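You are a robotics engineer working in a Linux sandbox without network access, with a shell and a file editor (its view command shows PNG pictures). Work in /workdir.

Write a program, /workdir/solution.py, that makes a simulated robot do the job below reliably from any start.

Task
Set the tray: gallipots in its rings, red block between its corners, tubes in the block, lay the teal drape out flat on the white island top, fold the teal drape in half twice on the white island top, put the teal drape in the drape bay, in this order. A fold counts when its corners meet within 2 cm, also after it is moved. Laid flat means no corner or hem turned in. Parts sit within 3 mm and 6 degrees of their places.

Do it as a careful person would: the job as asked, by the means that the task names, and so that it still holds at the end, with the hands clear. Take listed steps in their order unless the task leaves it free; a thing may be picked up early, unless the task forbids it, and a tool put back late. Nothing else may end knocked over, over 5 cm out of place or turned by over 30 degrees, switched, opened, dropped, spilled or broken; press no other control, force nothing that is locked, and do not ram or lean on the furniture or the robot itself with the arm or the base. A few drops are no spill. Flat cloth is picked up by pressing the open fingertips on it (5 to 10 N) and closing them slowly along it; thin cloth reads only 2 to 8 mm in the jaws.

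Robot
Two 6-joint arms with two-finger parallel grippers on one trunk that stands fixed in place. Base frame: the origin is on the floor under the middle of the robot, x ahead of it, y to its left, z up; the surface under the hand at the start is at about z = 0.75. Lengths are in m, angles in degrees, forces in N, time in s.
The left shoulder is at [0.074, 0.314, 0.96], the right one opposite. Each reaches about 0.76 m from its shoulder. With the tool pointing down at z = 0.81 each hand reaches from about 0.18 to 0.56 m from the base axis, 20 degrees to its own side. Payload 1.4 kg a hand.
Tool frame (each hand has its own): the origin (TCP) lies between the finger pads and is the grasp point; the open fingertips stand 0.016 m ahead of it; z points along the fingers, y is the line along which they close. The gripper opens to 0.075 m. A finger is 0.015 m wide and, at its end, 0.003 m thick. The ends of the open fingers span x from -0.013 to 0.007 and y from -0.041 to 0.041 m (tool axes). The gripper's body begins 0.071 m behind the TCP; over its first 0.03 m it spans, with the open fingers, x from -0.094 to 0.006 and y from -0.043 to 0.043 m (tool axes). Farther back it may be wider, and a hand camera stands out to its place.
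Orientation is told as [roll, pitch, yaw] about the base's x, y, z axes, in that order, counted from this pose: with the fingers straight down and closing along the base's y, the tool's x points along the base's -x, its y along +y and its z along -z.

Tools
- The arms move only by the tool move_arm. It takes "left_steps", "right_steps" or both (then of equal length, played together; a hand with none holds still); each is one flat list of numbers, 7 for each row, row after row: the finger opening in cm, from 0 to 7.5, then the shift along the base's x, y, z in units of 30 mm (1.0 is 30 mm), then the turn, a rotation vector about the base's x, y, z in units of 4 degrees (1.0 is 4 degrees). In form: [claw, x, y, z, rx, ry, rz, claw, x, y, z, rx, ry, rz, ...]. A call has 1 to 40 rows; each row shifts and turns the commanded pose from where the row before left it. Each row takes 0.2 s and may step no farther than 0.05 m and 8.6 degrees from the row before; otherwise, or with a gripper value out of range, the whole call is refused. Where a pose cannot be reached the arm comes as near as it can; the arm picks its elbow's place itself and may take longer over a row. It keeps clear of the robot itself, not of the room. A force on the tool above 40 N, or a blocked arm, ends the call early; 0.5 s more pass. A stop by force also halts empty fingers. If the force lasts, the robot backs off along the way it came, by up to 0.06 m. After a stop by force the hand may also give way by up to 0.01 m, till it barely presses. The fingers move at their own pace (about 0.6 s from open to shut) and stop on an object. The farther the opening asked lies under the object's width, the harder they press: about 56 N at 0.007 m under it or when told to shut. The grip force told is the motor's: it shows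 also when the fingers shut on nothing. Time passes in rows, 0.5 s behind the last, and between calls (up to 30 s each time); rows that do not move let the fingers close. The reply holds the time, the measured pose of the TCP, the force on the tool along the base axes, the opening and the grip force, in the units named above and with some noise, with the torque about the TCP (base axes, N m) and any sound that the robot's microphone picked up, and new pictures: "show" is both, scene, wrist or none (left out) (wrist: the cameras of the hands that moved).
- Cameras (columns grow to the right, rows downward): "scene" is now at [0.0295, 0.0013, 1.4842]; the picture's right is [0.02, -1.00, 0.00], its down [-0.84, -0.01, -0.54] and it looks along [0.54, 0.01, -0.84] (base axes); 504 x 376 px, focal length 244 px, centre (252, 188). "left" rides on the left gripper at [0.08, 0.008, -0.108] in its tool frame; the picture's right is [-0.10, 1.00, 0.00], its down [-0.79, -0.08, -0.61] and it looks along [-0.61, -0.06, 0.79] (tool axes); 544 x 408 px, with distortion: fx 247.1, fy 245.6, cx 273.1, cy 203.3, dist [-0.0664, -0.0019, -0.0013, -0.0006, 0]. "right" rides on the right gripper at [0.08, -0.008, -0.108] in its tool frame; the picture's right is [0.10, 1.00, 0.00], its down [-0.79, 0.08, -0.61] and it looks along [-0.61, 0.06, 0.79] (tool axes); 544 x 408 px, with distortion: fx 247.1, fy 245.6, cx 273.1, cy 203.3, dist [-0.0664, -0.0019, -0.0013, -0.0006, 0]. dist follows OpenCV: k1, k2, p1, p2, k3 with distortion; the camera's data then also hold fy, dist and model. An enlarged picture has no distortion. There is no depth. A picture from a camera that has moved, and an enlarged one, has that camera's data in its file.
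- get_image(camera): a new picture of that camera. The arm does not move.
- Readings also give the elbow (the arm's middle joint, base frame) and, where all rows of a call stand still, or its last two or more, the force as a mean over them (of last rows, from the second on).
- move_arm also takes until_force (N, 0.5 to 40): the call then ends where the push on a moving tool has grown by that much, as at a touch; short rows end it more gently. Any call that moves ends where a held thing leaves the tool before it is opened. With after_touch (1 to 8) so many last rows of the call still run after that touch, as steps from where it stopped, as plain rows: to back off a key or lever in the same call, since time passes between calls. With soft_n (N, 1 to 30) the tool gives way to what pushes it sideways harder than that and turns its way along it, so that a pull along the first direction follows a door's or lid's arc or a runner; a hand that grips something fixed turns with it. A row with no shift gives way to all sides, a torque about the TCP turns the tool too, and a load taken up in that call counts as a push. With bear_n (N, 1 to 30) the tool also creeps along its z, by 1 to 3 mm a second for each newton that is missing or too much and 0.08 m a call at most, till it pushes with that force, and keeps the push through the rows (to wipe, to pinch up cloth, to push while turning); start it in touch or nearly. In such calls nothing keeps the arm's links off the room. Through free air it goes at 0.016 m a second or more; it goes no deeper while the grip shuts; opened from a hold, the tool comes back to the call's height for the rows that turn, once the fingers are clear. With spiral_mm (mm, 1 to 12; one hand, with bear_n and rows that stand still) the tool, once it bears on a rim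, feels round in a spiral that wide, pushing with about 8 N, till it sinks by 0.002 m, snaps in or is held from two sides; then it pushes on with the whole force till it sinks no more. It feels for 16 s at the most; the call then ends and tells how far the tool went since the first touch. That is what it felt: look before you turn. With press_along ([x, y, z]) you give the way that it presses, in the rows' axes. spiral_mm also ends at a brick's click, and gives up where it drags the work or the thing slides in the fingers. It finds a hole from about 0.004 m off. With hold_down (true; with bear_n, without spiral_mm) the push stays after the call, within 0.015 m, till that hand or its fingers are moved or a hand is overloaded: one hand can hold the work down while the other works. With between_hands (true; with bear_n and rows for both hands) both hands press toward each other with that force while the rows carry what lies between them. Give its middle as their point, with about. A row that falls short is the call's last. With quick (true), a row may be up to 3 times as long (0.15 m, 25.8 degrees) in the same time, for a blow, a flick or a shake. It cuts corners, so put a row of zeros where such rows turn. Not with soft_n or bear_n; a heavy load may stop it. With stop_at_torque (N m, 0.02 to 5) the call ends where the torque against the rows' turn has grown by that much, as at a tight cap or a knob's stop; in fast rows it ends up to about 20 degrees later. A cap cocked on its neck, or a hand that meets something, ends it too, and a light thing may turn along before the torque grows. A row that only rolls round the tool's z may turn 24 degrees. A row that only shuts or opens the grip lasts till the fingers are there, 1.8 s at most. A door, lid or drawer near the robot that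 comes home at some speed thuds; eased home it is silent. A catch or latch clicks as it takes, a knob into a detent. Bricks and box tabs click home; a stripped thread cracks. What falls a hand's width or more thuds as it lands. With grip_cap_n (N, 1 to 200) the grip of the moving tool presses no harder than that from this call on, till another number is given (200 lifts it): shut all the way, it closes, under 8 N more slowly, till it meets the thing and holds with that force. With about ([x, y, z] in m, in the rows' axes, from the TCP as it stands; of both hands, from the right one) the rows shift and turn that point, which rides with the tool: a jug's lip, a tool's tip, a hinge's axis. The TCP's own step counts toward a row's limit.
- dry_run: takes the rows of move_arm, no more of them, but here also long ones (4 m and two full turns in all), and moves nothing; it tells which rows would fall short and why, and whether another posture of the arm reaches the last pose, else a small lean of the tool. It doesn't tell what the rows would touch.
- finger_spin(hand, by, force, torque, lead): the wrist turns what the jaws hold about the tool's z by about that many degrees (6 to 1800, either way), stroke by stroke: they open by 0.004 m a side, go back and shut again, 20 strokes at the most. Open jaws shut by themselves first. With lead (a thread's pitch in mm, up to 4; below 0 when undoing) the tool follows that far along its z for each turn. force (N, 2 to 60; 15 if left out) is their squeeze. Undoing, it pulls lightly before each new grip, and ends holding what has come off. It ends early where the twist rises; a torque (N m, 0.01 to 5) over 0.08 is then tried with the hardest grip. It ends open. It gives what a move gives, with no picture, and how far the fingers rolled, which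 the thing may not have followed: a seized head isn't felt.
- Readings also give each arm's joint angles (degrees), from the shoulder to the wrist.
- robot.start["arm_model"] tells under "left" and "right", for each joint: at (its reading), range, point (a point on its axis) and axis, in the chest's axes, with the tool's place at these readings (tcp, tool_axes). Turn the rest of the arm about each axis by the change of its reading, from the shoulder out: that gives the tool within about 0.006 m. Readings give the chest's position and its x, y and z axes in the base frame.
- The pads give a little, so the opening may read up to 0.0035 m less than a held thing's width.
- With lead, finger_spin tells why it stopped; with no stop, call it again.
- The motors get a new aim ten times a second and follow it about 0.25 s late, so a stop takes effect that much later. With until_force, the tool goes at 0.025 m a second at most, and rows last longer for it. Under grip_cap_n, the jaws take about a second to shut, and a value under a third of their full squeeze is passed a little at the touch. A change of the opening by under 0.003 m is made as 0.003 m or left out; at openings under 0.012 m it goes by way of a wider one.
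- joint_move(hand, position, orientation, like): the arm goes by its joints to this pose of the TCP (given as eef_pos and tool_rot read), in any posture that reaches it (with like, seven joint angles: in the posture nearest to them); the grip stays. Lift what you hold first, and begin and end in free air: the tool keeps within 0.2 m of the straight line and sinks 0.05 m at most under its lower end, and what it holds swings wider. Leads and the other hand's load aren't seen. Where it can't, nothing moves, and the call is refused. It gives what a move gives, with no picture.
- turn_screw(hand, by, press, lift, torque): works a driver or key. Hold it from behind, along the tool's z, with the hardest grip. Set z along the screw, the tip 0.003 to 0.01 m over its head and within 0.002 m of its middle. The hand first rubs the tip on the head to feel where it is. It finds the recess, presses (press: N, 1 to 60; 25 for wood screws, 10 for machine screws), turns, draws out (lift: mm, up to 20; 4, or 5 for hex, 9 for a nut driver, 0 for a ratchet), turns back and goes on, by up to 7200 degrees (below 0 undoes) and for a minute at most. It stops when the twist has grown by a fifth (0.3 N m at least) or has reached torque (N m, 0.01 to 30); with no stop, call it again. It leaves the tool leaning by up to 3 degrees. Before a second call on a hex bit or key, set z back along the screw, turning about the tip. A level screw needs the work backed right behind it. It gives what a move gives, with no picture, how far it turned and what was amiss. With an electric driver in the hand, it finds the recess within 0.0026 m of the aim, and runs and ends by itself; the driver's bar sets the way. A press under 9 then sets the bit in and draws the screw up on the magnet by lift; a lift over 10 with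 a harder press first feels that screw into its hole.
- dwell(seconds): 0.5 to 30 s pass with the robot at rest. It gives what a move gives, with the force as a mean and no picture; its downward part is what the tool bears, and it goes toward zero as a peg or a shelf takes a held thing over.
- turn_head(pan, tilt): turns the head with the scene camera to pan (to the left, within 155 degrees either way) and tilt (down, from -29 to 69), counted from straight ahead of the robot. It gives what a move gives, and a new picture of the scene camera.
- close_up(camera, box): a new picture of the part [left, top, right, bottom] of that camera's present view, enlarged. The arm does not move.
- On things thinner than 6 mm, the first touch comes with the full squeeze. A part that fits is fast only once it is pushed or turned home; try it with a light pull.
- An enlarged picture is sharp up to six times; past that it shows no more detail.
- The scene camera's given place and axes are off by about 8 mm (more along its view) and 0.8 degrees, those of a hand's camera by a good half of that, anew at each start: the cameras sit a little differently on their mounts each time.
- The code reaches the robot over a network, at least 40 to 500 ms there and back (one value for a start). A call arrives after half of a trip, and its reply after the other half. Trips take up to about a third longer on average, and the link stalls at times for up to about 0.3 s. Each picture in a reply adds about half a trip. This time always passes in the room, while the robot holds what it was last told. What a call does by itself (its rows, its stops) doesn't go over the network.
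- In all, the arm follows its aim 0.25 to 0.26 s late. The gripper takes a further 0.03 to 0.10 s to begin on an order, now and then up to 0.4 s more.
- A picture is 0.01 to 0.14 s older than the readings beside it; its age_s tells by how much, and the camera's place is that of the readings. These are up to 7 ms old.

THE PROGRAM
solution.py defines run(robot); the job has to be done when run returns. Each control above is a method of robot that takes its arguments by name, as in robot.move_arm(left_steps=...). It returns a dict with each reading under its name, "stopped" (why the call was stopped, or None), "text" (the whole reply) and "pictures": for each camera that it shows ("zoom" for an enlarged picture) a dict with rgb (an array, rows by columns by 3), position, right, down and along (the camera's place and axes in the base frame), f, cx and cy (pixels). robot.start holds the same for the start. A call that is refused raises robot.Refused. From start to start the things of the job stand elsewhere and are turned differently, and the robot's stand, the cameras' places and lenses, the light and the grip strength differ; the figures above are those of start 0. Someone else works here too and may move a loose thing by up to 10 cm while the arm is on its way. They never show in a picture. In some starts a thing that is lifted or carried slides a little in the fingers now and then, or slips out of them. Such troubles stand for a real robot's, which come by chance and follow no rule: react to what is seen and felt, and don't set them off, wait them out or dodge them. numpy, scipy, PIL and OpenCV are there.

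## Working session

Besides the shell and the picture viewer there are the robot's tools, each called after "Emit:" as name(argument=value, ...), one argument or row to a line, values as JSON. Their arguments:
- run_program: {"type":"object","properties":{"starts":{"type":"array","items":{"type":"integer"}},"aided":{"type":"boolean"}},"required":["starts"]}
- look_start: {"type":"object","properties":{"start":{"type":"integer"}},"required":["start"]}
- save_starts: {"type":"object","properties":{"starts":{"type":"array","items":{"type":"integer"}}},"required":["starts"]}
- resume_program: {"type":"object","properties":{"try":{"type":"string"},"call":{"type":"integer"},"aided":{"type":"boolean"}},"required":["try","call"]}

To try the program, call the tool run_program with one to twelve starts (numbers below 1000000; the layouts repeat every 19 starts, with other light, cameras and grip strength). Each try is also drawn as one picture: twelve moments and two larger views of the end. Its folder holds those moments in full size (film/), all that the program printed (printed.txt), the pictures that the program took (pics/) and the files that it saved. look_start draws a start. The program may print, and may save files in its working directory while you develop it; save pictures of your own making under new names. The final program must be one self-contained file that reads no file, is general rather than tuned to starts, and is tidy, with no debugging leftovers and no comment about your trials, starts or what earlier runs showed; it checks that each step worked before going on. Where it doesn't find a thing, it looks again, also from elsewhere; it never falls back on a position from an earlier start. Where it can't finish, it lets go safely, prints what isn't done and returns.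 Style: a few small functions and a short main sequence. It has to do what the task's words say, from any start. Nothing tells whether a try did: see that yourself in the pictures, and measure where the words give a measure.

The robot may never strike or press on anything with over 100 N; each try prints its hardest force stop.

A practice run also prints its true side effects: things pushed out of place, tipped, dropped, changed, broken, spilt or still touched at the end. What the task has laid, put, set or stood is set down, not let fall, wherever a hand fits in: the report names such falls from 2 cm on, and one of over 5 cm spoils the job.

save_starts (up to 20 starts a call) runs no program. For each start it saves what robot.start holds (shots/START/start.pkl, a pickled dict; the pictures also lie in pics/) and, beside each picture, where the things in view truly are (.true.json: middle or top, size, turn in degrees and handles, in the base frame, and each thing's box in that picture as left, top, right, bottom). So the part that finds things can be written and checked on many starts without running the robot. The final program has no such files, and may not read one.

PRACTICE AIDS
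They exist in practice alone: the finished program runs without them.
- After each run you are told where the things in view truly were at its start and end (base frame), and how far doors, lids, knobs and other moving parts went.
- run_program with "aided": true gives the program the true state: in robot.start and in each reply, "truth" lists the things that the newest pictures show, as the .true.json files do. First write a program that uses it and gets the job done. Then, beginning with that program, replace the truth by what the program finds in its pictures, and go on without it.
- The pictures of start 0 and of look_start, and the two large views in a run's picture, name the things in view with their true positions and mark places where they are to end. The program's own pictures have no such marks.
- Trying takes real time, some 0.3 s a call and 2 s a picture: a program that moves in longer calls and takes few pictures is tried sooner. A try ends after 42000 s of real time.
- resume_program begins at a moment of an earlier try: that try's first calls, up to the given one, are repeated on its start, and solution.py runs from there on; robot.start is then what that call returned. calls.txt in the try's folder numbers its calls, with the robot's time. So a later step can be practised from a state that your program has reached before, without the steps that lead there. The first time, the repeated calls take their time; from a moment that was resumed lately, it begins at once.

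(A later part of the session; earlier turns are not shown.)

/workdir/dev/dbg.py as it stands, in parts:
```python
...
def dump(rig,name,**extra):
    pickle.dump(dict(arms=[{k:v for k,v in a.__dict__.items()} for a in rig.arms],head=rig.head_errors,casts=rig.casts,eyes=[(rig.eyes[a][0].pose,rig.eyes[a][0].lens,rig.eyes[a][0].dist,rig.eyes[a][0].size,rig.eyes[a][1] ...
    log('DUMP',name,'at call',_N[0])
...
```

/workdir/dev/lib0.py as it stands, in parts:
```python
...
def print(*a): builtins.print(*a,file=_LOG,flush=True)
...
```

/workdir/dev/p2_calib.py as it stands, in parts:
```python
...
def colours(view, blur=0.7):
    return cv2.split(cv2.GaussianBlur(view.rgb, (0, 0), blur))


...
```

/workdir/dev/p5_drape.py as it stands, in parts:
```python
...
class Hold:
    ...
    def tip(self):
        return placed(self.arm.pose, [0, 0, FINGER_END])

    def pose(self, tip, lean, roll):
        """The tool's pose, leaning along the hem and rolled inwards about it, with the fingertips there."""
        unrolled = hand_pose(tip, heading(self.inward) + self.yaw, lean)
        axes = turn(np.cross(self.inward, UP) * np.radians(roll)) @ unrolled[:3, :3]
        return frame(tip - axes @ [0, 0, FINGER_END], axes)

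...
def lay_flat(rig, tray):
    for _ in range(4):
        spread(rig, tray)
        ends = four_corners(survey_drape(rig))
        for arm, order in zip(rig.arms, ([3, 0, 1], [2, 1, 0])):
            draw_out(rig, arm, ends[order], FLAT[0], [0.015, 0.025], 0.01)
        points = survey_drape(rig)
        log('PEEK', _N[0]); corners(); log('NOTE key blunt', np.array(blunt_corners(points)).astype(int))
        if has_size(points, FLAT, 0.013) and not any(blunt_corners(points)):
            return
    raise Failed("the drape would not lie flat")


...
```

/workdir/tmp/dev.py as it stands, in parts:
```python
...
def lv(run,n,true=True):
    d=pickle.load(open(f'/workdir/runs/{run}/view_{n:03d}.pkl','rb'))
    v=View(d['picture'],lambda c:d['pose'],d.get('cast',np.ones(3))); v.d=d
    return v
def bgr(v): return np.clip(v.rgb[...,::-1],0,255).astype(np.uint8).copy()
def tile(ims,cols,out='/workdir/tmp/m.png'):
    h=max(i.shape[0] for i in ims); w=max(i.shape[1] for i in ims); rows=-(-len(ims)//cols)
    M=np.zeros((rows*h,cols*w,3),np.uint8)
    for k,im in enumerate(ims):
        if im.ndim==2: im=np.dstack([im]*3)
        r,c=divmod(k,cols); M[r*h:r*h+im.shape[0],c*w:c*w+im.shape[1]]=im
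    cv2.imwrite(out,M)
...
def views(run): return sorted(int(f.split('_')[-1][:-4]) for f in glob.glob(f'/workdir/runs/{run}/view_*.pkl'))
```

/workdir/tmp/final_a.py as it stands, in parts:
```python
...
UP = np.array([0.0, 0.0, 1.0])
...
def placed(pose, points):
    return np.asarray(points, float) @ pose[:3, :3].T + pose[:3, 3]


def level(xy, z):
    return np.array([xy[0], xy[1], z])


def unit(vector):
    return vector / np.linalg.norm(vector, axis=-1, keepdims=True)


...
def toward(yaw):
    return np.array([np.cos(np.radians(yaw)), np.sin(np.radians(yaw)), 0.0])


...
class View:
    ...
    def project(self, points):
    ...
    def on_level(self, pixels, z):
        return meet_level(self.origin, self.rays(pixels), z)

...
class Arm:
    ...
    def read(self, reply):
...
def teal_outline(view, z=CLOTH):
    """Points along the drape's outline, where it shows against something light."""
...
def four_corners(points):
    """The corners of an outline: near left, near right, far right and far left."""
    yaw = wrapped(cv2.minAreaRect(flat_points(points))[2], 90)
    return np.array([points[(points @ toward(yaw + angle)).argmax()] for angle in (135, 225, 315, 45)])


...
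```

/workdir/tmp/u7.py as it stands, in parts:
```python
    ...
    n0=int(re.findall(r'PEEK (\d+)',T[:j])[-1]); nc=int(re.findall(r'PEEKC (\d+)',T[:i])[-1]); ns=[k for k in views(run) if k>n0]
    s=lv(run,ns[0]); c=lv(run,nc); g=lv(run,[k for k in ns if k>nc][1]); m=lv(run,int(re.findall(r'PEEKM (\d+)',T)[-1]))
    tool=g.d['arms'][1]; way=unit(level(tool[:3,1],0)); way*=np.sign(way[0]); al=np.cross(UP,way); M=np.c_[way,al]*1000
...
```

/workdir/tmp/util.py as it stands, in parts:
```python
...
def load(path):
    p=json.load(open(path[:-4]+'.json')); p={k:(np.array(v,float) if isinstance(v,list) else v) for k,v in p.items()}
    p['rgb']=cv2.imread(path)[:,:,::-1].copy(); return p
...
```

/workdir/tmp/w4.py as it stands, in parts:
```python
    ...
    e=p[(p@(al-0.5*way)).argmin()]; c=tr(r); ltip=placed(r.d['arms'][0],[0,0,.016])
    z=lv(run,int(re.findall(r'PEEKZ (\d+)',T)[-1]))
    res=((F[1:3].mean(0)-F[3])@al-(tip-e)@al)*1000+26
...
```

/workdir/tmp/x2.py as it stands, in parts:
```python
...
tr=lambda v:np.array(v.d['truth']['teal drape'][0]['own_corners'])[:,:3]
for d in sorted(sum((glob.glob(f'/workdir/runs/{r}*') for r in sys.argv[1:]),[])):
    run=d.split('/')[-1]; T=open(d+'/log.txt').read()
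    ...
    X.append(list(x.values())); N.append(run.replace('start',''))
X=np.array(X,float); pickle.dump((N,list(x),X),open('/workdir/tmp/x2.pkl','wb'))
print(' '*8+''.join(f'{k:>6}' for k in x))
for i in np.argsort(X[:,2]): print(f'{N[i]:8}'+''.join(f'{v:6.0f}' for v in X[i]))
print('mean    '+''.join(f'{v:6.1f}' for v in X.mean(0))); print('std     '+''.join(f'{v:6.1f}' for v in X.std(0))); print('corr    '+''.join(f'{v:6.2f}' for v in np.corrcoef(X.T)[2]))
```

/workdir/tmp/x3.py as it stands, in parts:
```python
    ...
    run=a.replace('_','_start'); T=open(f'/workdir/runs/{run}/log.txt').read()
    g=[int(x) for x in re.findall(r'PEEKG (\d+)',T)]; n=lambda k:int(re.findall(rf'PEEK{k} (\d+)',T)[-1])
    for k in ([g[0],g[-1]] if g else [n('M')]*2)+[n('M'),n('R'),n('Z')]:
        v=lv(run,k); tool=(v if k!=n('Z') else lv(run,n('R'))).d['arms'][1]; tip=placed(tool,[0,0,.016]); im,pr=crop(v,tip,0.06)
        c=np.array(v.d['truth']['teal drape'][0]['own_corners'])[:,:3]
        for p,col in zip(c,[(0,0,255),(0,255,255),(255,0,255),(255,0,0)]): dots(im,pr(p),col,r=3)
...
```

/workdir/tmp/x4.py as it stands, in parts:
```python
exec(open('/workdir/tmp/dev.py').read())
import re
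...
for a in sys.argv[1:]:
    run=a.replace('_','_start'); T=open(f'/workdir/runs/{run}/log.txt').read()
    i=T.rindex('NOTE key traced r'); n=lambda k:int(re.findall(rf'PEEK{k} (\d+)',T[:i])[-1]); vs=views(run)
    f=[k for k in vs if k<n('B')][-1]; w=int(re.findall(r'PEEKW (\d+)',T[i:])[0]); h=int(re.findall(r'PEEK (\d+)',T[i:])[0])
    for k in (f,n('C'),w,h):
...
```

View /workdir/tmp/m.png

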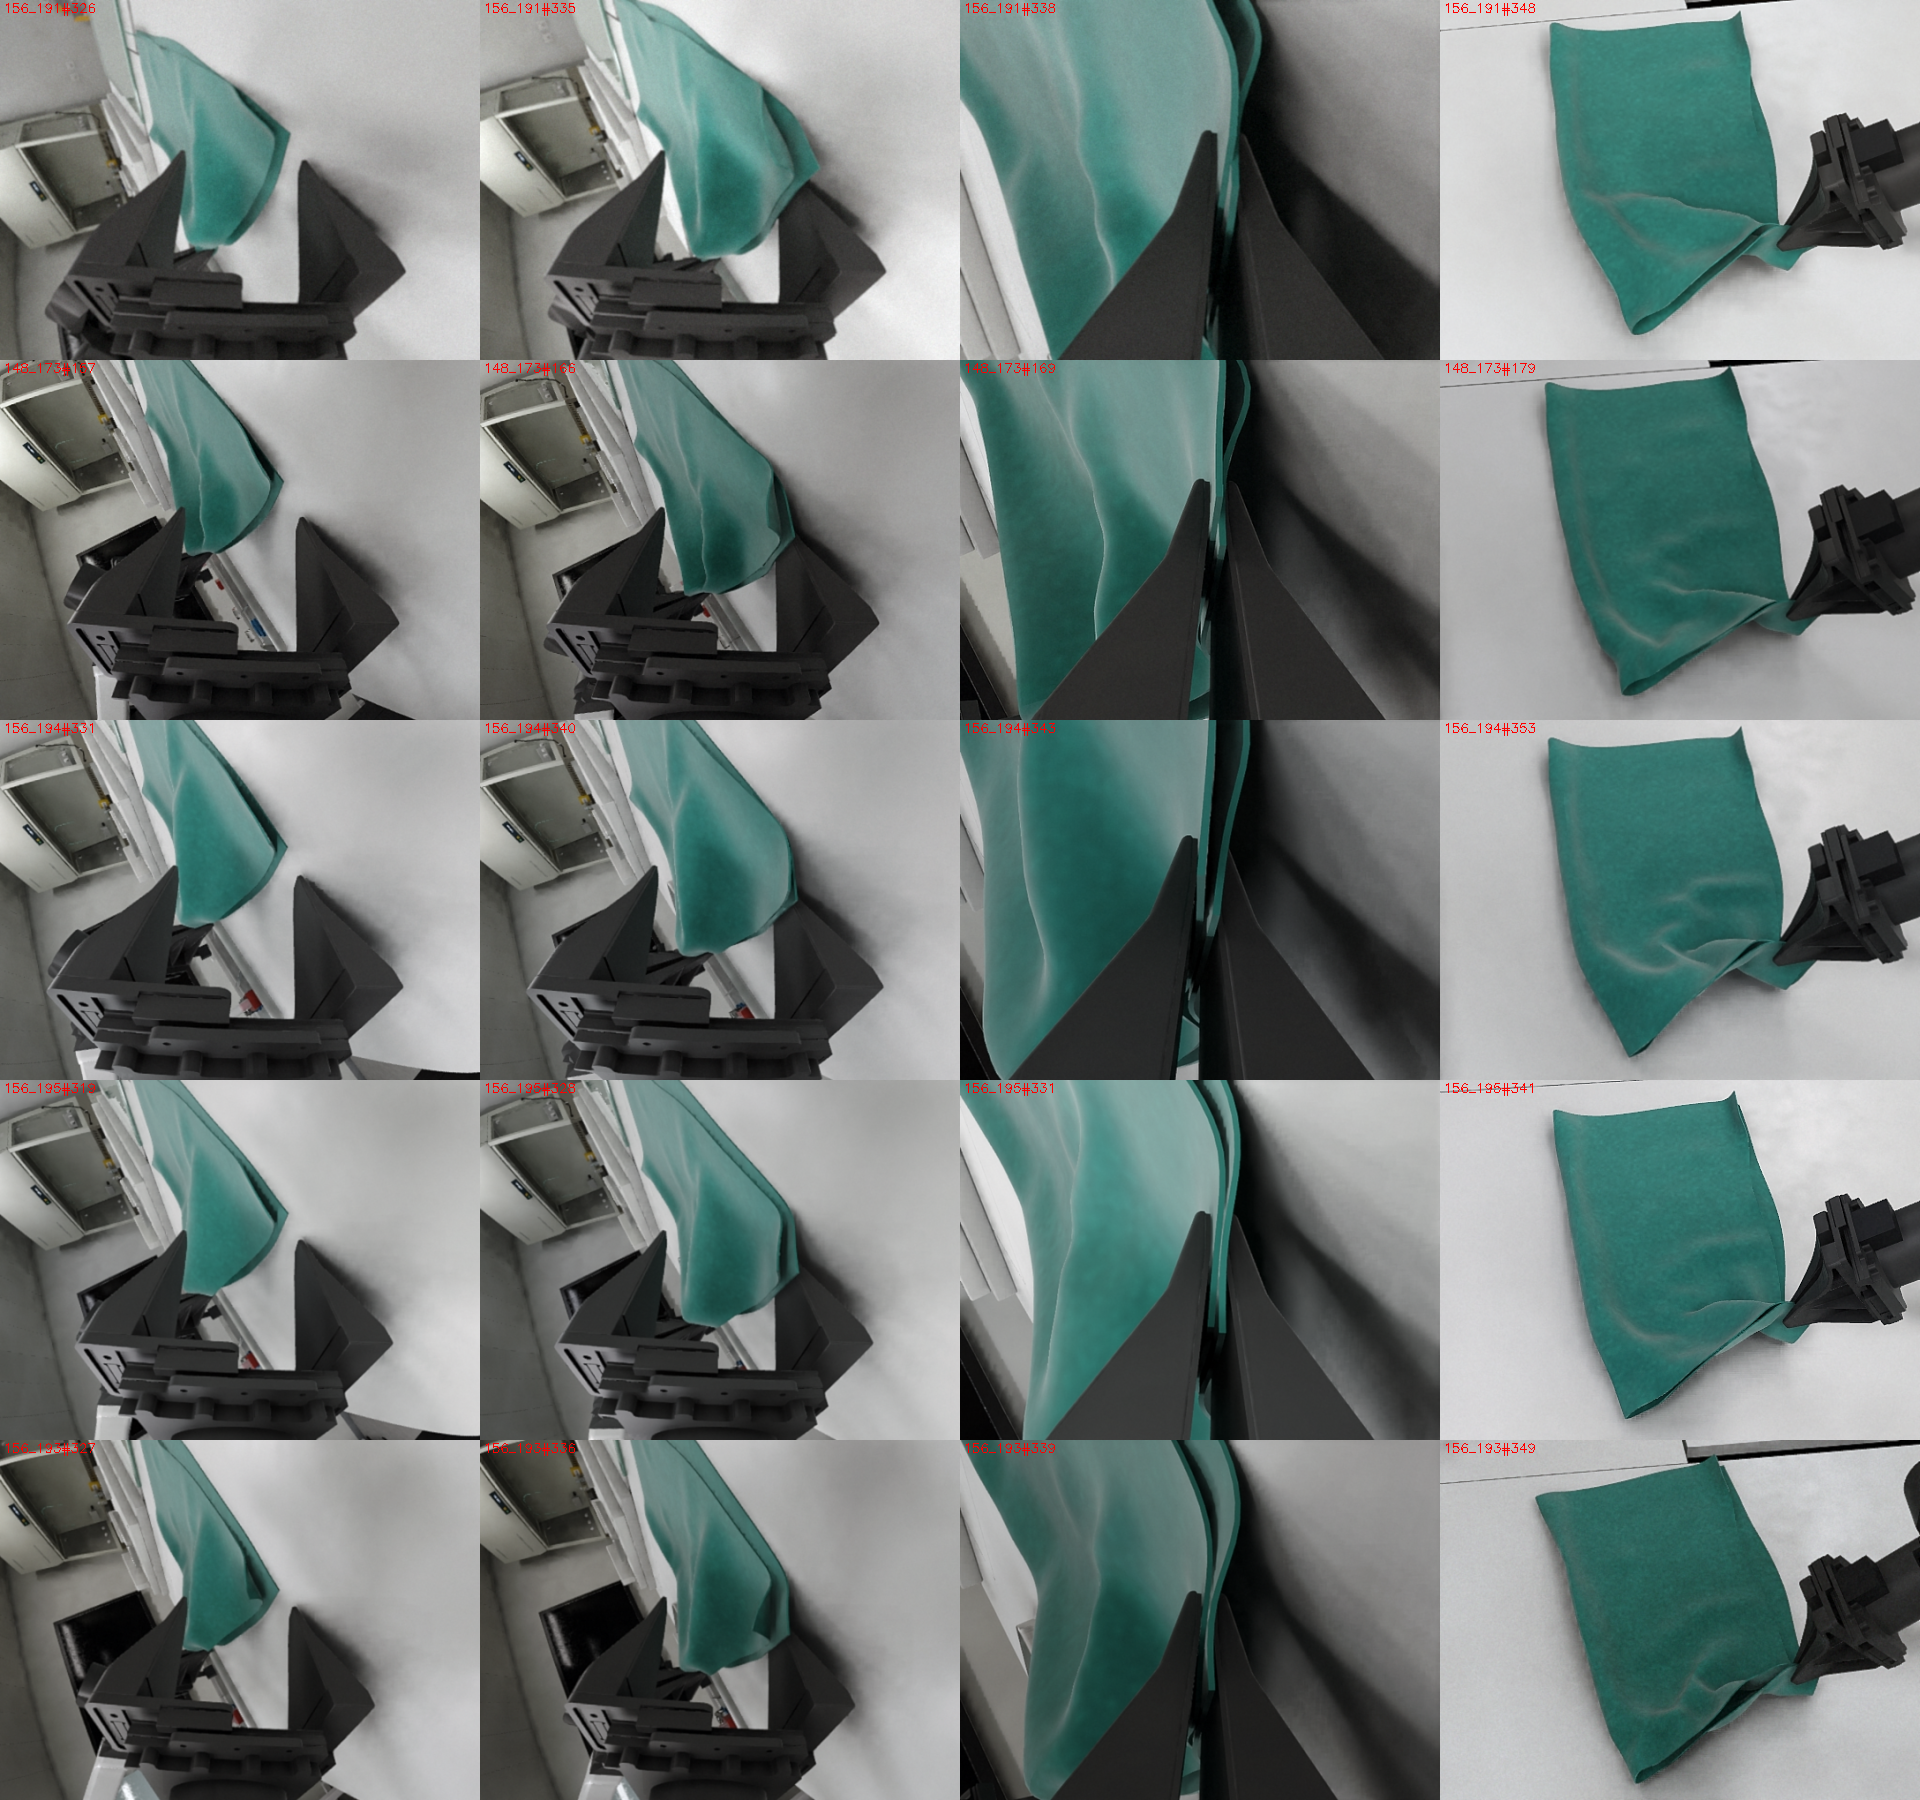

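```bash
cd /workdir && cat > tmp/x5.py <<'E'
exec(open('/workdir/tmp/dev.py').read())
import re,warnings; warnings.simplefilter('ignore')
def log(*a): pass
N,K,X=pickle.load(open('/workdir/tmp/x2.pkl','rb')); Y=[]; ims=[]
tr=lambda v:np.array(v.d['truth']['teal drape'][0]['own_corners'])[:,:3]
def fingertip(v):
    tool=v.d['arms'][1]; tip=placed(tool,[0,0,.016]); q=v.project(np.array([tip,tip+tool[:3,2]*.01])); d=unit(q[1]-q[0]); sc=np.linalg.norm(np.diff(v.project(np.array([tip,tip+v.pose[:3,0]*.01])),axis=0))
    r,g,b=colours(v); dark=(g<75)&(g-r<10); dark=cv2.morphologyEx(dark.astype(np.uint8),cv2.MORPH_OPEN,np.ones((3,3)))
    p=np.argwhere(dark)[:,::-1].astype(float); p=p[np.linalg.norm(p-q[0],axis=1)<sc*4]; s=p@d; return p[s>s.max()-sc*.3].mean(0),tip
for name,x in zip(N,X):
    run=name.replace('_','_start'); T=open(f'/workdir/runs/{run}/log.txt').read(); x=dict(zip(K,x))
    f=lv(run,int(re.findall(r'PEEK (\d+)',T[:T.rindex('NOTE key blunt')])[-1])); sc=four_corners(teal_outline(f)); c=tr(f); c=c[[np.linalg.norm(c-p,axis=1).argmin() for p in sc]]
    A=np.linalg.lstsq(np.c_[sc[:,:2],np.ones(4)],c[:,:2],rcond=None)[0]
    m=lv(run,int(re.findall(r'PEEKM (\d+)',T)[-1])); px,tip=fingertip(m); t=m.on_level(px[None],tip[2])[0]; tT=level(np.r_[t[:2],1]@A,tip[2]); c=tr(m)
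    tool=m.d['arms'][1]; way=toward(x['way']); M=np.c_[way,np.cross(UP,way),UP]*1000
    o=(c[1:3].mean(0)-tT)@M; ot=(c[1:3].mean(0)-tT)@tool[:3,:3]*1000; tD=(tT-c[3])@M
    Y.append([x['m_y'],x['m_x'],x['BCD'],x['rel'],x['lean'],o[1],tD[1],o[0],tD[0],o[2],*ot,x['ADy'],x['near'],x['sp0'],x['skew'],x['way']])
Y=np.array(Y); ks='m_y m_x BCD rel lean over tipD overx tipDx overz ox oy oz ADy near sp0 skew way'.split()
print(' '*8+''.join(f'{k:>6}' for k in ks))
for i in np.argsort(Y[:,0]): print(f'{N[i]:8}'+''.join(f'{v:6.0f}' for v in Y[i]))
for n,r,f in (('mean',Y.mean(0),1),('std',Y.std(0),1),('corr',np.corrcoef(Y.T)[0],2),('c.over',np.corrcoef(Y.T)[5],2),('c.tipD',np.corrcoef(Y.T)[6],2),('c.rel',np.corrcoef(Y.T)[3],2)): print(f'{n:8}'+''.join(f'{v:6.{f}f}' for v in r))
pickle.dump((N,ks,Y),open('/workdir/tmp/x5.pkl','wb'))
E
python3 tmp/x5.py
```

```text
           m_y   m_x   BCD   rel  lean  over  tipD overx tipDx overz    ox    oy    oz   ADy  near   sp0  skew   way
156_191    -19     4   -15    -8    24   -22     7    -1   -13    30     9    13   -34    -8   187   105     5    -5
148_173    -16    -3   -18    -1    36   -20     2    -4   -20    29     1    13   -33    -6   188   123   -22    -2
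144_157    -15    -2   -19     2    42   -25     6    -1   -20    19     7     8   -29    -4   187   115   -20    -3
156_194    -14    -5   -16    -0    48   -71    55     3   -26    16    36     2   -63    -5   190   100    11    -3
156_188    -12     9   -11    -4    36   -16     5    -2   -22    33    -5    12   -34    -5   189   122    -2    -3
156_186    -12     2    -2   -12    24   -14    12     3   -21    29     2     9   -31    -4   191   130    24    -3
144_163    -11     1   -14    -2    42   -17     3     0   -23    28    -5     9   -31   -10   191   121   -16    -2
148_169    -11    -5   -16     3    42   -19     3    -3   -21    27    -2    11   -32    -6   189   122   -23    -2
156_185    -10    -2    -4    -3    24   -16    12    -2   -22    31     3    11   -33     5   194   120     2    -3
144_168     -7   -10    -6    -3    42   -19    13     5   -21     9     7     1   -21    -5   188    92    -8    -7
144_152     -6     3   -11     4    36   -19     8     3   -20    31    -2    10   -35     0   193   117   -18    -4
148_171     -6     1    -7    -1    30   -19    12     4   -23    29     2     8   -34    -2   190   119   -20    -5
148_177     -5     1    -4    -4    36   -16    12     3   -24    27    -2     9   -30    -6   187   117     2    -4
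156_184     -4    -5   -12    11    36   -27    15    -0   -23    20    11     9   -31    -2   187   105   -15    -5
144_160     -3    -1   -10     3    36   -17     7     2   -25    27    -2     9   -30    -6   198   119   -11    -4
148_170     -2     0    -3     1    36   -16    12    -0   -25    25    -1     8   -28    -2   191   123   -16    -4
148_174     -2    -1    -1     1    24   -14    13    -1   -22    31     1    11   -33     4   198   126   -16     3
148_175     -1     5    -7     1    36   -20    13     4   -22    29    -0     8   -34    -9   203   123   -19    -1
156_195     -1     5    -1    -2    30   -13    12     5   -26    33    -5     9   -34    -2   189   129    -7    -3
144_167     -1     6    -4     4    30   -17    13     0   -19    28     1    11   -31     1   196   127   -23    -6
148_172     -1     3     2    -5    36   -12    13     5   -22    32    -9     9   -32    -6   203   123   -13    -1
144_151     -1    -1    -8     6    36   -22    14     1   -27    23     4     6   -31    -3   188   127   -30    -4
144_165      0     0     2    -6    24   -10    12     7   -24    33    -4    10   -34    -8   204   112    -5    -2
144_161      0     9    -2     1    30   -19    17     3   -23    32     0     7   -37    -1   190   118   -17    -2
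148_176      1    -0     5    -6    30   -11    16     3   -21    29    -4     9   -30    -3   191   122    -3    -5
144_162      3     9    -2     2    24   -15    13     3   -18    34     1    10   -36   -10   205   117   -31    -2
148_180      4     3     3    -0    24   -15    18     4   -27    31     1     5   -34    -4   206   118   -13    -4
148_178      4     4     8    -5    36    -5    13     3   -19    29   -12     9   -26    -4   193   134   -14    -3
156_183      7     5     5    -2    24   -13    17     5   -22    30    -1     8   -32    -8   204   125   -18    -1
156_182      7     6     3    -2    30   -12    15     1   -20    28    -2    10   -28   -11   191   121     4    -2
144_166      7     8    -0     7    24   -15    15    -2   -20    31     2    11   -32     0   198   127   -35    -3
144_164     10     8     2     4    30   -12    14     1   -20    26    -2    10   -27    -8   193   124   -22    -2
156_193     18     2    16    13    25    -9    25     3   -28    29    -4     6   -30     7   200   120   -24     6
mean      -3.0   1.8  -4.5  -0.1  32.2 -17.8  13.2   1.7 -22.1  27.8   0.8   8.8 -32.4  -3.9 193.7 119.6 -12.4  -2.8
std        8.1   4.5   8.1   5.0   6.7  10.5   8.8   2.7   3.0   5.2   7.8   2.5   6.3   4.2   5.9   8.5  12.4   2.4
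corr      1.00  0.42  0.87  0.41 -0.45  0.47  0.23  0.40 -0.29  0.25 -0.40 -0.14  0.29  0.15  0.57  0.36 -0.41  0.44
c.over    0.47  0.37  0.58 -0.12 -0.53  1.00 -0.66  0.09  0.15  0.55 -0.92  0.45  0.82  0.05  0.30  0.55 -0.23  0.19
c.tipD    0.23 -0.09  0.23  0.15  0.09 -0.66  1.00  0.36 -0.38 -0.33  0.66 -0.64 -0.70  0.16  0.14 -0.30  0.22  0.17
c.rel     0.41 -0.04  0.01  1.00  0.09 -0.12  0.15 -0.24 -0.31 -0.18  0.16 -0.12  0.00  0.38  0.09 -0.02 -0.69  0.31
```

```bash
cd /workdir && cat > tmp/x6.py <<'E'
exec(open('/workdir/tmp/dev.py').read())
import re
def log(*a): pass
ims=[]
for a in sys.argv[1:]:
    run=a.replace('_','_start'); T=open(f'/workdir/runs/{run}/log.txt').read()
    g=[int(x) for x in re.findall(r'PEEKG (\d+)',T)]
    for k in g[1:4]:
        v=lv(run,k); im=cv2.resize(bgr(v),(300,225),interpolation=cv2.INTER_AREA)
        cv2.putText(im,f'{a}#{k}',(3,12),0,0.42,(0,0,255)); ims.append(im)
tile(ims,6)
E
python3 tmp/x6.py 156_181 156_182 156_183 156_184 156_185 156_186 156_187 156_188 156_191 156_193 156_194 156_195 148_173 148_169; sed -n '/^class Rig/,$p' dev/p1_base.py
```

```text
class Rig:
    """The robot: moves its arms along true poses and takes pictures with corrected cameras."""

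    def __init__(self, robot):
        self.robot = robot
        self.left, self.right = self.arms = [Arm(side, robot.start) for side in ("left", "right")]
        self.head_errors = np.zeros(6)
        self.casts = {camera: colour_cast(picture["rgb"]) for camera, picture in robot.start["pictures"].items()}
        self.scene = self.view(robot.start["pictures"]["scene"])
        self.eyes = {arm: (self.view(robot.start["pictures"][arm.side], arm), arm.pose) for arm in self.arms}

    def other(self, arm):
        return self.right if arm is self.left else self.left

    def hull_beside(self, arm):
        other = self.other(arm)
        return other.hull(other.angles + other.offsets)

    def view(self, picture, arm=None):
        if arm:
            return View(picture, arm.camera_correction(), self.casts[arm.side])
        return View(picture, self.correct_head, self.casts["scene"])

    def correct_head(self, camera, errors=None):
        errors = self.head_errors if errors is None else errors
        return camera @ frame(errors[:3], turn(errors[3:]))

    def call(self, tool, **arguments):
        reply = getattr(self.robot, tool)(**arguments)
        for arm in self.arms:
            if arm.side + "_eef_pos" in reply:
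                arm.read(reply)
        return reply

    def look(self, arm=None):
        """A whole picture from this arm's camera, or from the head's."""
        camera = arm.side if arm else "scene"
        view = self.view(self.call("get_image", camera=camera)["pictures"][camera], arm)
        if not arm:
            self.scene = view
        return view

    def zoom(self, points, arm=None):
        """A picture from this arm's camera, or from the head's, enlarged to hold these points."""
        whole = self.scene
        if arm:
            whole, hand = self.eyes[arm]
            points = placed(hand @ np.linalg.inv(arm.pose), points)
        pixels, size = whole.project(points), whole.size
        half = size / 2 * np.clip((np.ptp(pixels, axis=0) / size).max(), 1 / 6, 1)
        middle = np.clip((pixels.min(0) + pixels.max(0)) / 2, half, size - half)
        box = [int(round(edge)) for edge in (*(middle - half), *(middle + half))]
        return self.view(self.call("close_up", camera=arm.side if arm else "scene", box=box)["pictures"]["zoom"], arm)

    def play(self, aims, openings=None, **options):
        """Sends the arms through joint aims; returns why they were stopped, or None."""
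        if self.clearance(aims) < 0.008:
            raise Failed("the arms would get in each other's way")
        rows, longest = {arm: [] for arm in aims}, (0.14, 24) if options.get("quick") else (0.047, 8)
        for index in range(len(next(iter(aims.values())))):
            ends = {arm: (arm.aim, aims[arm][index]) for arm in aims}
            parts = max(steps_needed(arm.forward(a)[0], arm.forward(b)[0], *longest) for arm, (a, b) in ends.items())
            for arm, (a, b) in ends.items():
                opening = openings[arm][index] if openings else arm.opening
                rows[arm] += [arm.row(a + (b - a) * (part + 1) / parts, opening) for part in range(parts)]
                arm.opening = opening
        for first in range(0, len(next(iter(rows.values()))), 40):
            steps = {arm.side + "_steps": np.ravel(rows[arm][first:first + 40]).tolist() for arm in aims}
            reply = self.call("move_arm", **steps, **options)
            halted = [arm for arm in aims if reply["stopped"] or f"{arm.side} hand out of reach" in reply["text"]]
            for arm in halted:
                arm.aim, arm.way = arm.angles, np.zeros(6)
            if halted:
                return reply["stopped"] or "out of reach"
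        return None

    def clearance(self, aims):
        """How near the arms come to each other on their way through these joint aims."""
        count = len(next(iter(aims.values())))
        hulls = [[arm.hull(angles + arm.offsets) for angles in aims.get(arm, [arm.angles] * count)] for arm in self.arms]
        return min(map(ball_gap, *hulls))

    def move(self, paths, speed=0.18, push=(0, 0, 0), learn=True, **options):
        """Takes each arm in straight lines through its poses, all in step."""
        last, poses = {arm: arm.pose for arm in paths}, {arm: [] for arm in paths}
        for index in range(len(next(iter(paths.values())))):
            count = max(steps_needed(last[arm], paths[arm][index], speed * 0.2, 7.5) for arm in paths)
            for arm in paths:
                step = gap(last[arm], paths[arm][index])
                poses[arm] += [shifted(last[arm], step[:3] * part, step[3:] * part)
                               for part in np.arange(1, count + 1) / count]
                last[arm] = paths[arm][index]
        stopped = self.play({arm: arm.aims(poses[arm], np.array(push)) for arm in paths}, **options)
        if learn and not stopped and not np.any(push):
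            for arm in paths:
                arm.learn_lead()
        return stopped

    def travel(self, goals, **options):
        """Swings each arm through the free air to its pose, round its own base and evenly in height."""
        if not all(arm.solve(pose)[1] for arm, pose in goals.items()):
            raise Failed("a place is out of reach")
        ends = {arm: (arm.angles, arm.solve(pose)[0]) for arm, pose in goals.items()}
        count = max(max(steps_needed(arm.pose, goals[arm], 0.033, 5.5), int(np.abs(b - a).max() / 0.11))
                    for arm, (a, b) in ends.items())
        paths = {arm: [arm.forward(angles + arm.offsets)[0] for angles in np.linspace(a, b, count + 1)[1:]]
                 for arm, (a, b) in ends.items()}
        for arm, path in paths.items():
            for pose, z in zip(path, np.linspace(arm.point[2], path[-1][2, 3], count + 1)[1:]):
                pose[2, 3] = z
        return self.move(paths, speed=0.23, **options)

    def settle(self, poses, within=0.001, tries=4):
        """Repeats a move until friction leaves the tools no farther off than that."""
        for _ in range(tries):
            off = {arm: [pose] for arm, pose in poses.items() if np.linalg.norm(pose[:3, 3] - arm.point) > within}
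            if not off or self.move(off):
                break

    def press(self, arm, pose, force):
        """Presses on a surface that is expected at this pose; returns how much lower it was felt."""
        self.move({arm: [shifted(pose, UP * 0.012)]}, speed=0.1)
        stages = [(0.009, 0), (0.006, 0), (0.003, 0), (0, 0), (0, 1 / 3), (0, 2 / 3), (0, 1)]
        self.play({arm: [arm.aims([shifted(pose, UP * z)], -UP * force * part)[0] for z, part in stages]})
        lower = pose[2, 3] - arm.point[2] - force * SAG
        arm.correct_by(UP * lower)
        return lower

    def feel_top(self, arm, pose, force):
        """Presses till the surface is felt where it is expected."""
        for _ in range(3):
            if abs(self.press(arm, pose, force)) < 0.004:
                return

    def grip(self, arms, opening, steps=1, **options):
        openings = {arm: np.linspace(arm.opening, opening, steps + 1)[1:] for arm in arms}
        return self.play({arm: [arm.aim] * steps for arm in arms}, openings, **options)
```

View /workdir/tmp/m.png

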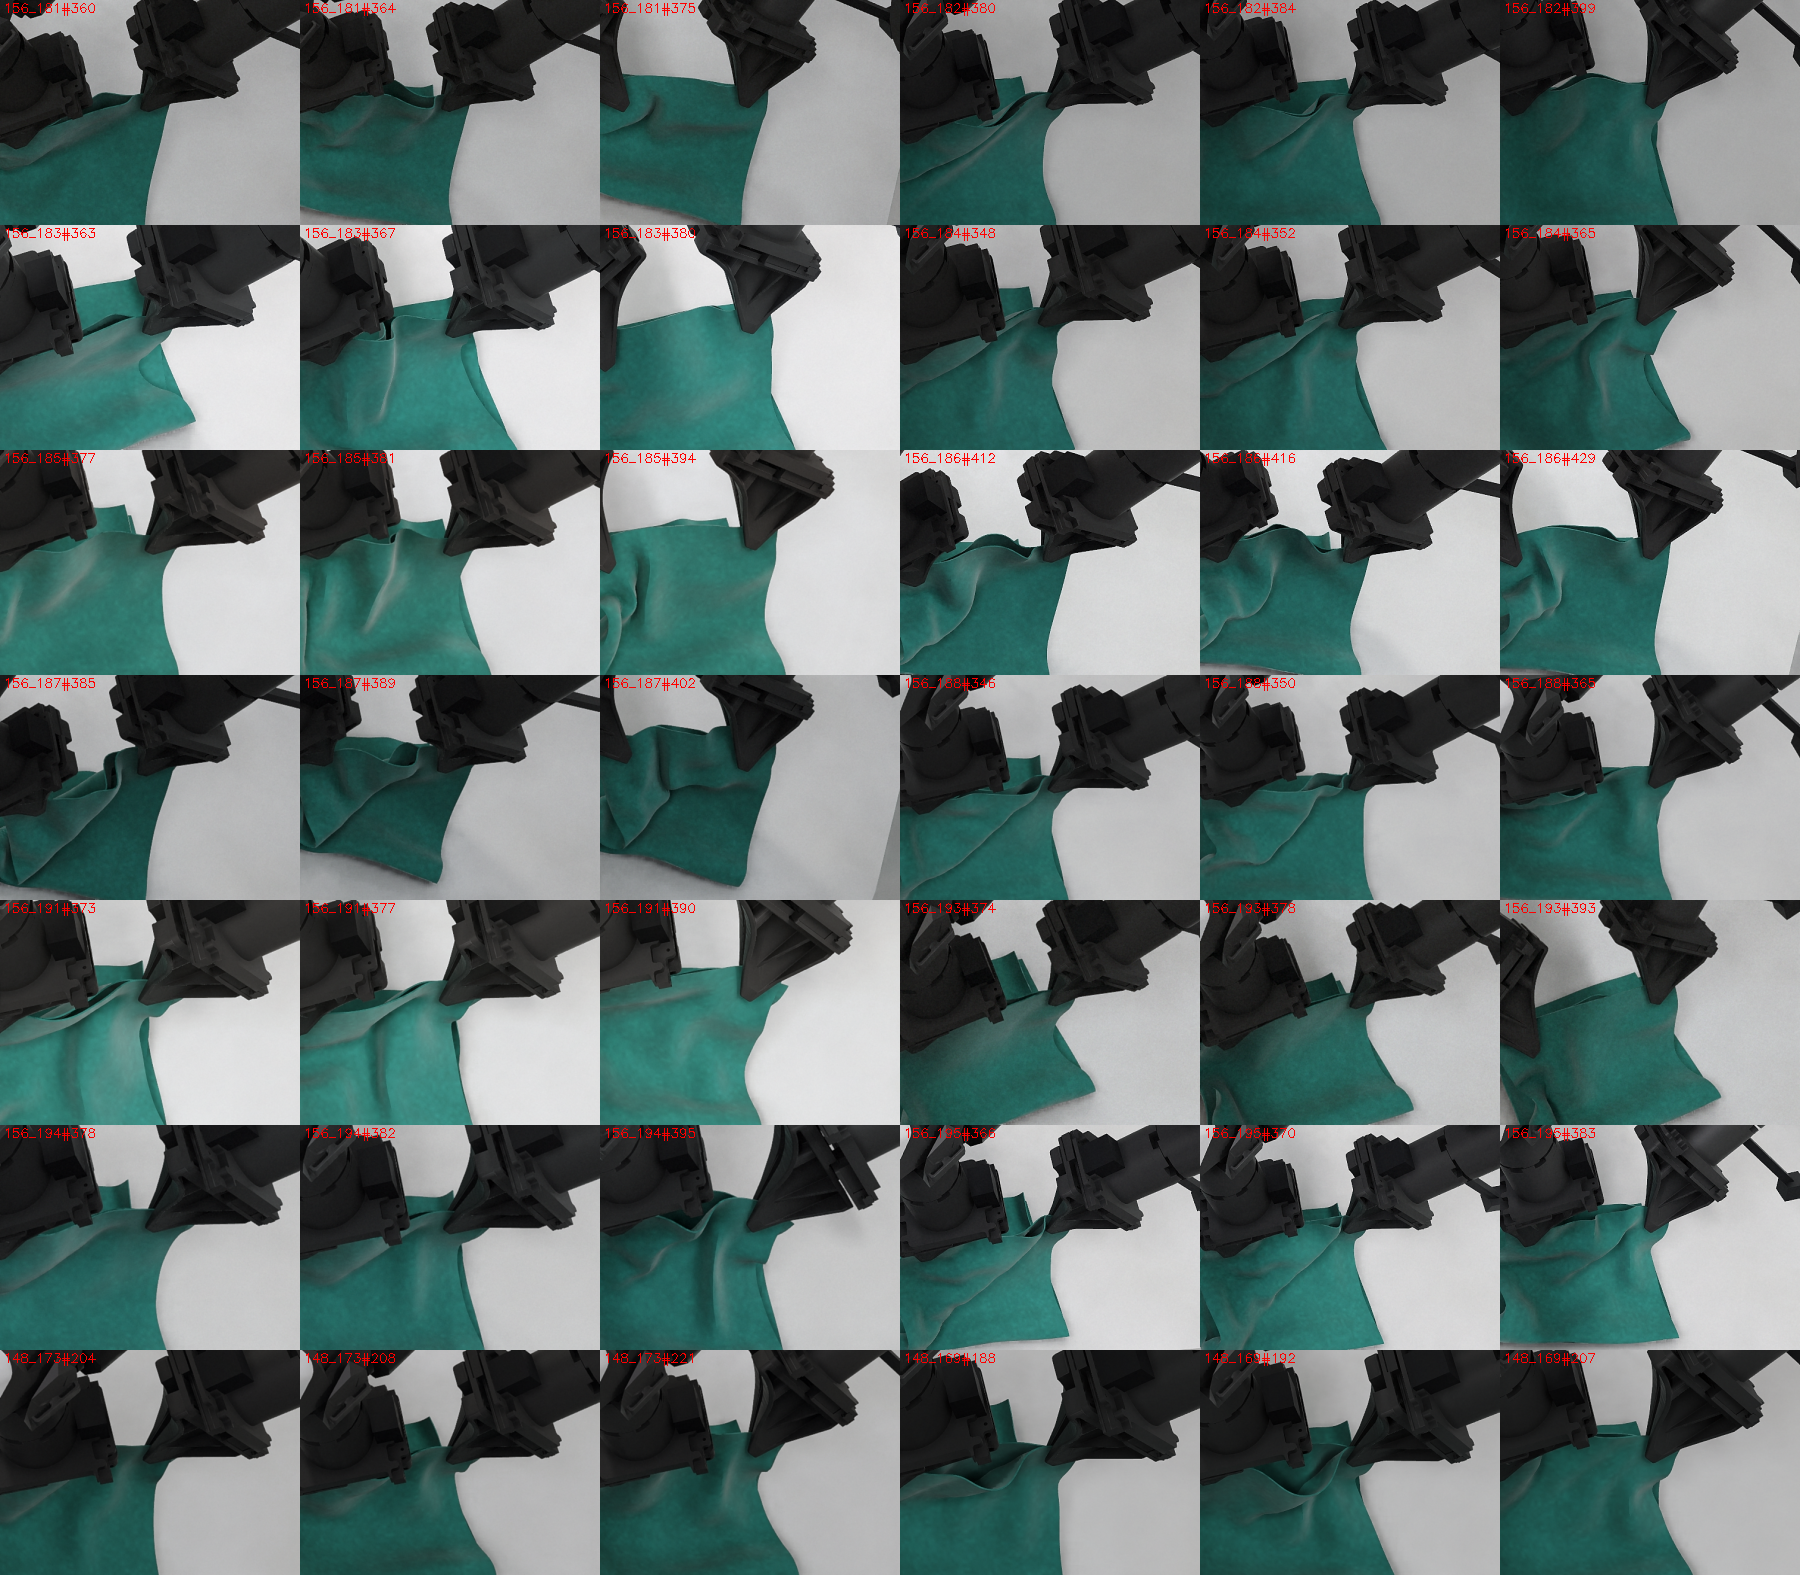

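```bash
cd /workdir && cat > tmp/x7.py <<'E'
exec(open('/workdir/tmp/dev.py').read())
import re
def log(*a): pass
ims=[]
for d in sorted(sum((glob.glob(f'/workdir/runs/{r}*') for r in sys.argv[1:]),[])):
    run=d.split('/')[-1]; T=open(d+'/log.txt').read()
    if 'PEEKZ' not in T: continue
    n=int(re.findall(r'PEEKZ (\d+)',T)[-1]); ks=[k for k in views(run) if k>n]; v=lv(run,ks[1]); c=four_corners(teal_outline(v)).mean(0)
    g=np.stack(np.meshgrid(np.linspace(.14,-.14,280),np.linspace(.14,-.14,280),indexing='ij'),-1); P=np.concatenate([g,np.zeros((280,280,1))],-1)+c
    q=v.project(P.reshape(-1,3)).reshape(280,280,2).astype(np.float32); im=cv2.remap(bgr(v),q[...,0],q[...,1],cv2.INTER_LINEAR); im=np.clip(im*(150/np.median(im[100:180,100:180,1])),0,255).astype(np.uint8)
    mx=re.findall(r'NOTE fold_again .* max (\d+)',T)
    cv2.putText(im,run.replace('start','')+' '+''.join(mx),(3,12),0,0.42,(0,0,255)); ims.append(im)
tile(ims,6)
E
python3 tmp/x7.py 144 148 156
```

```text
(no output)
```

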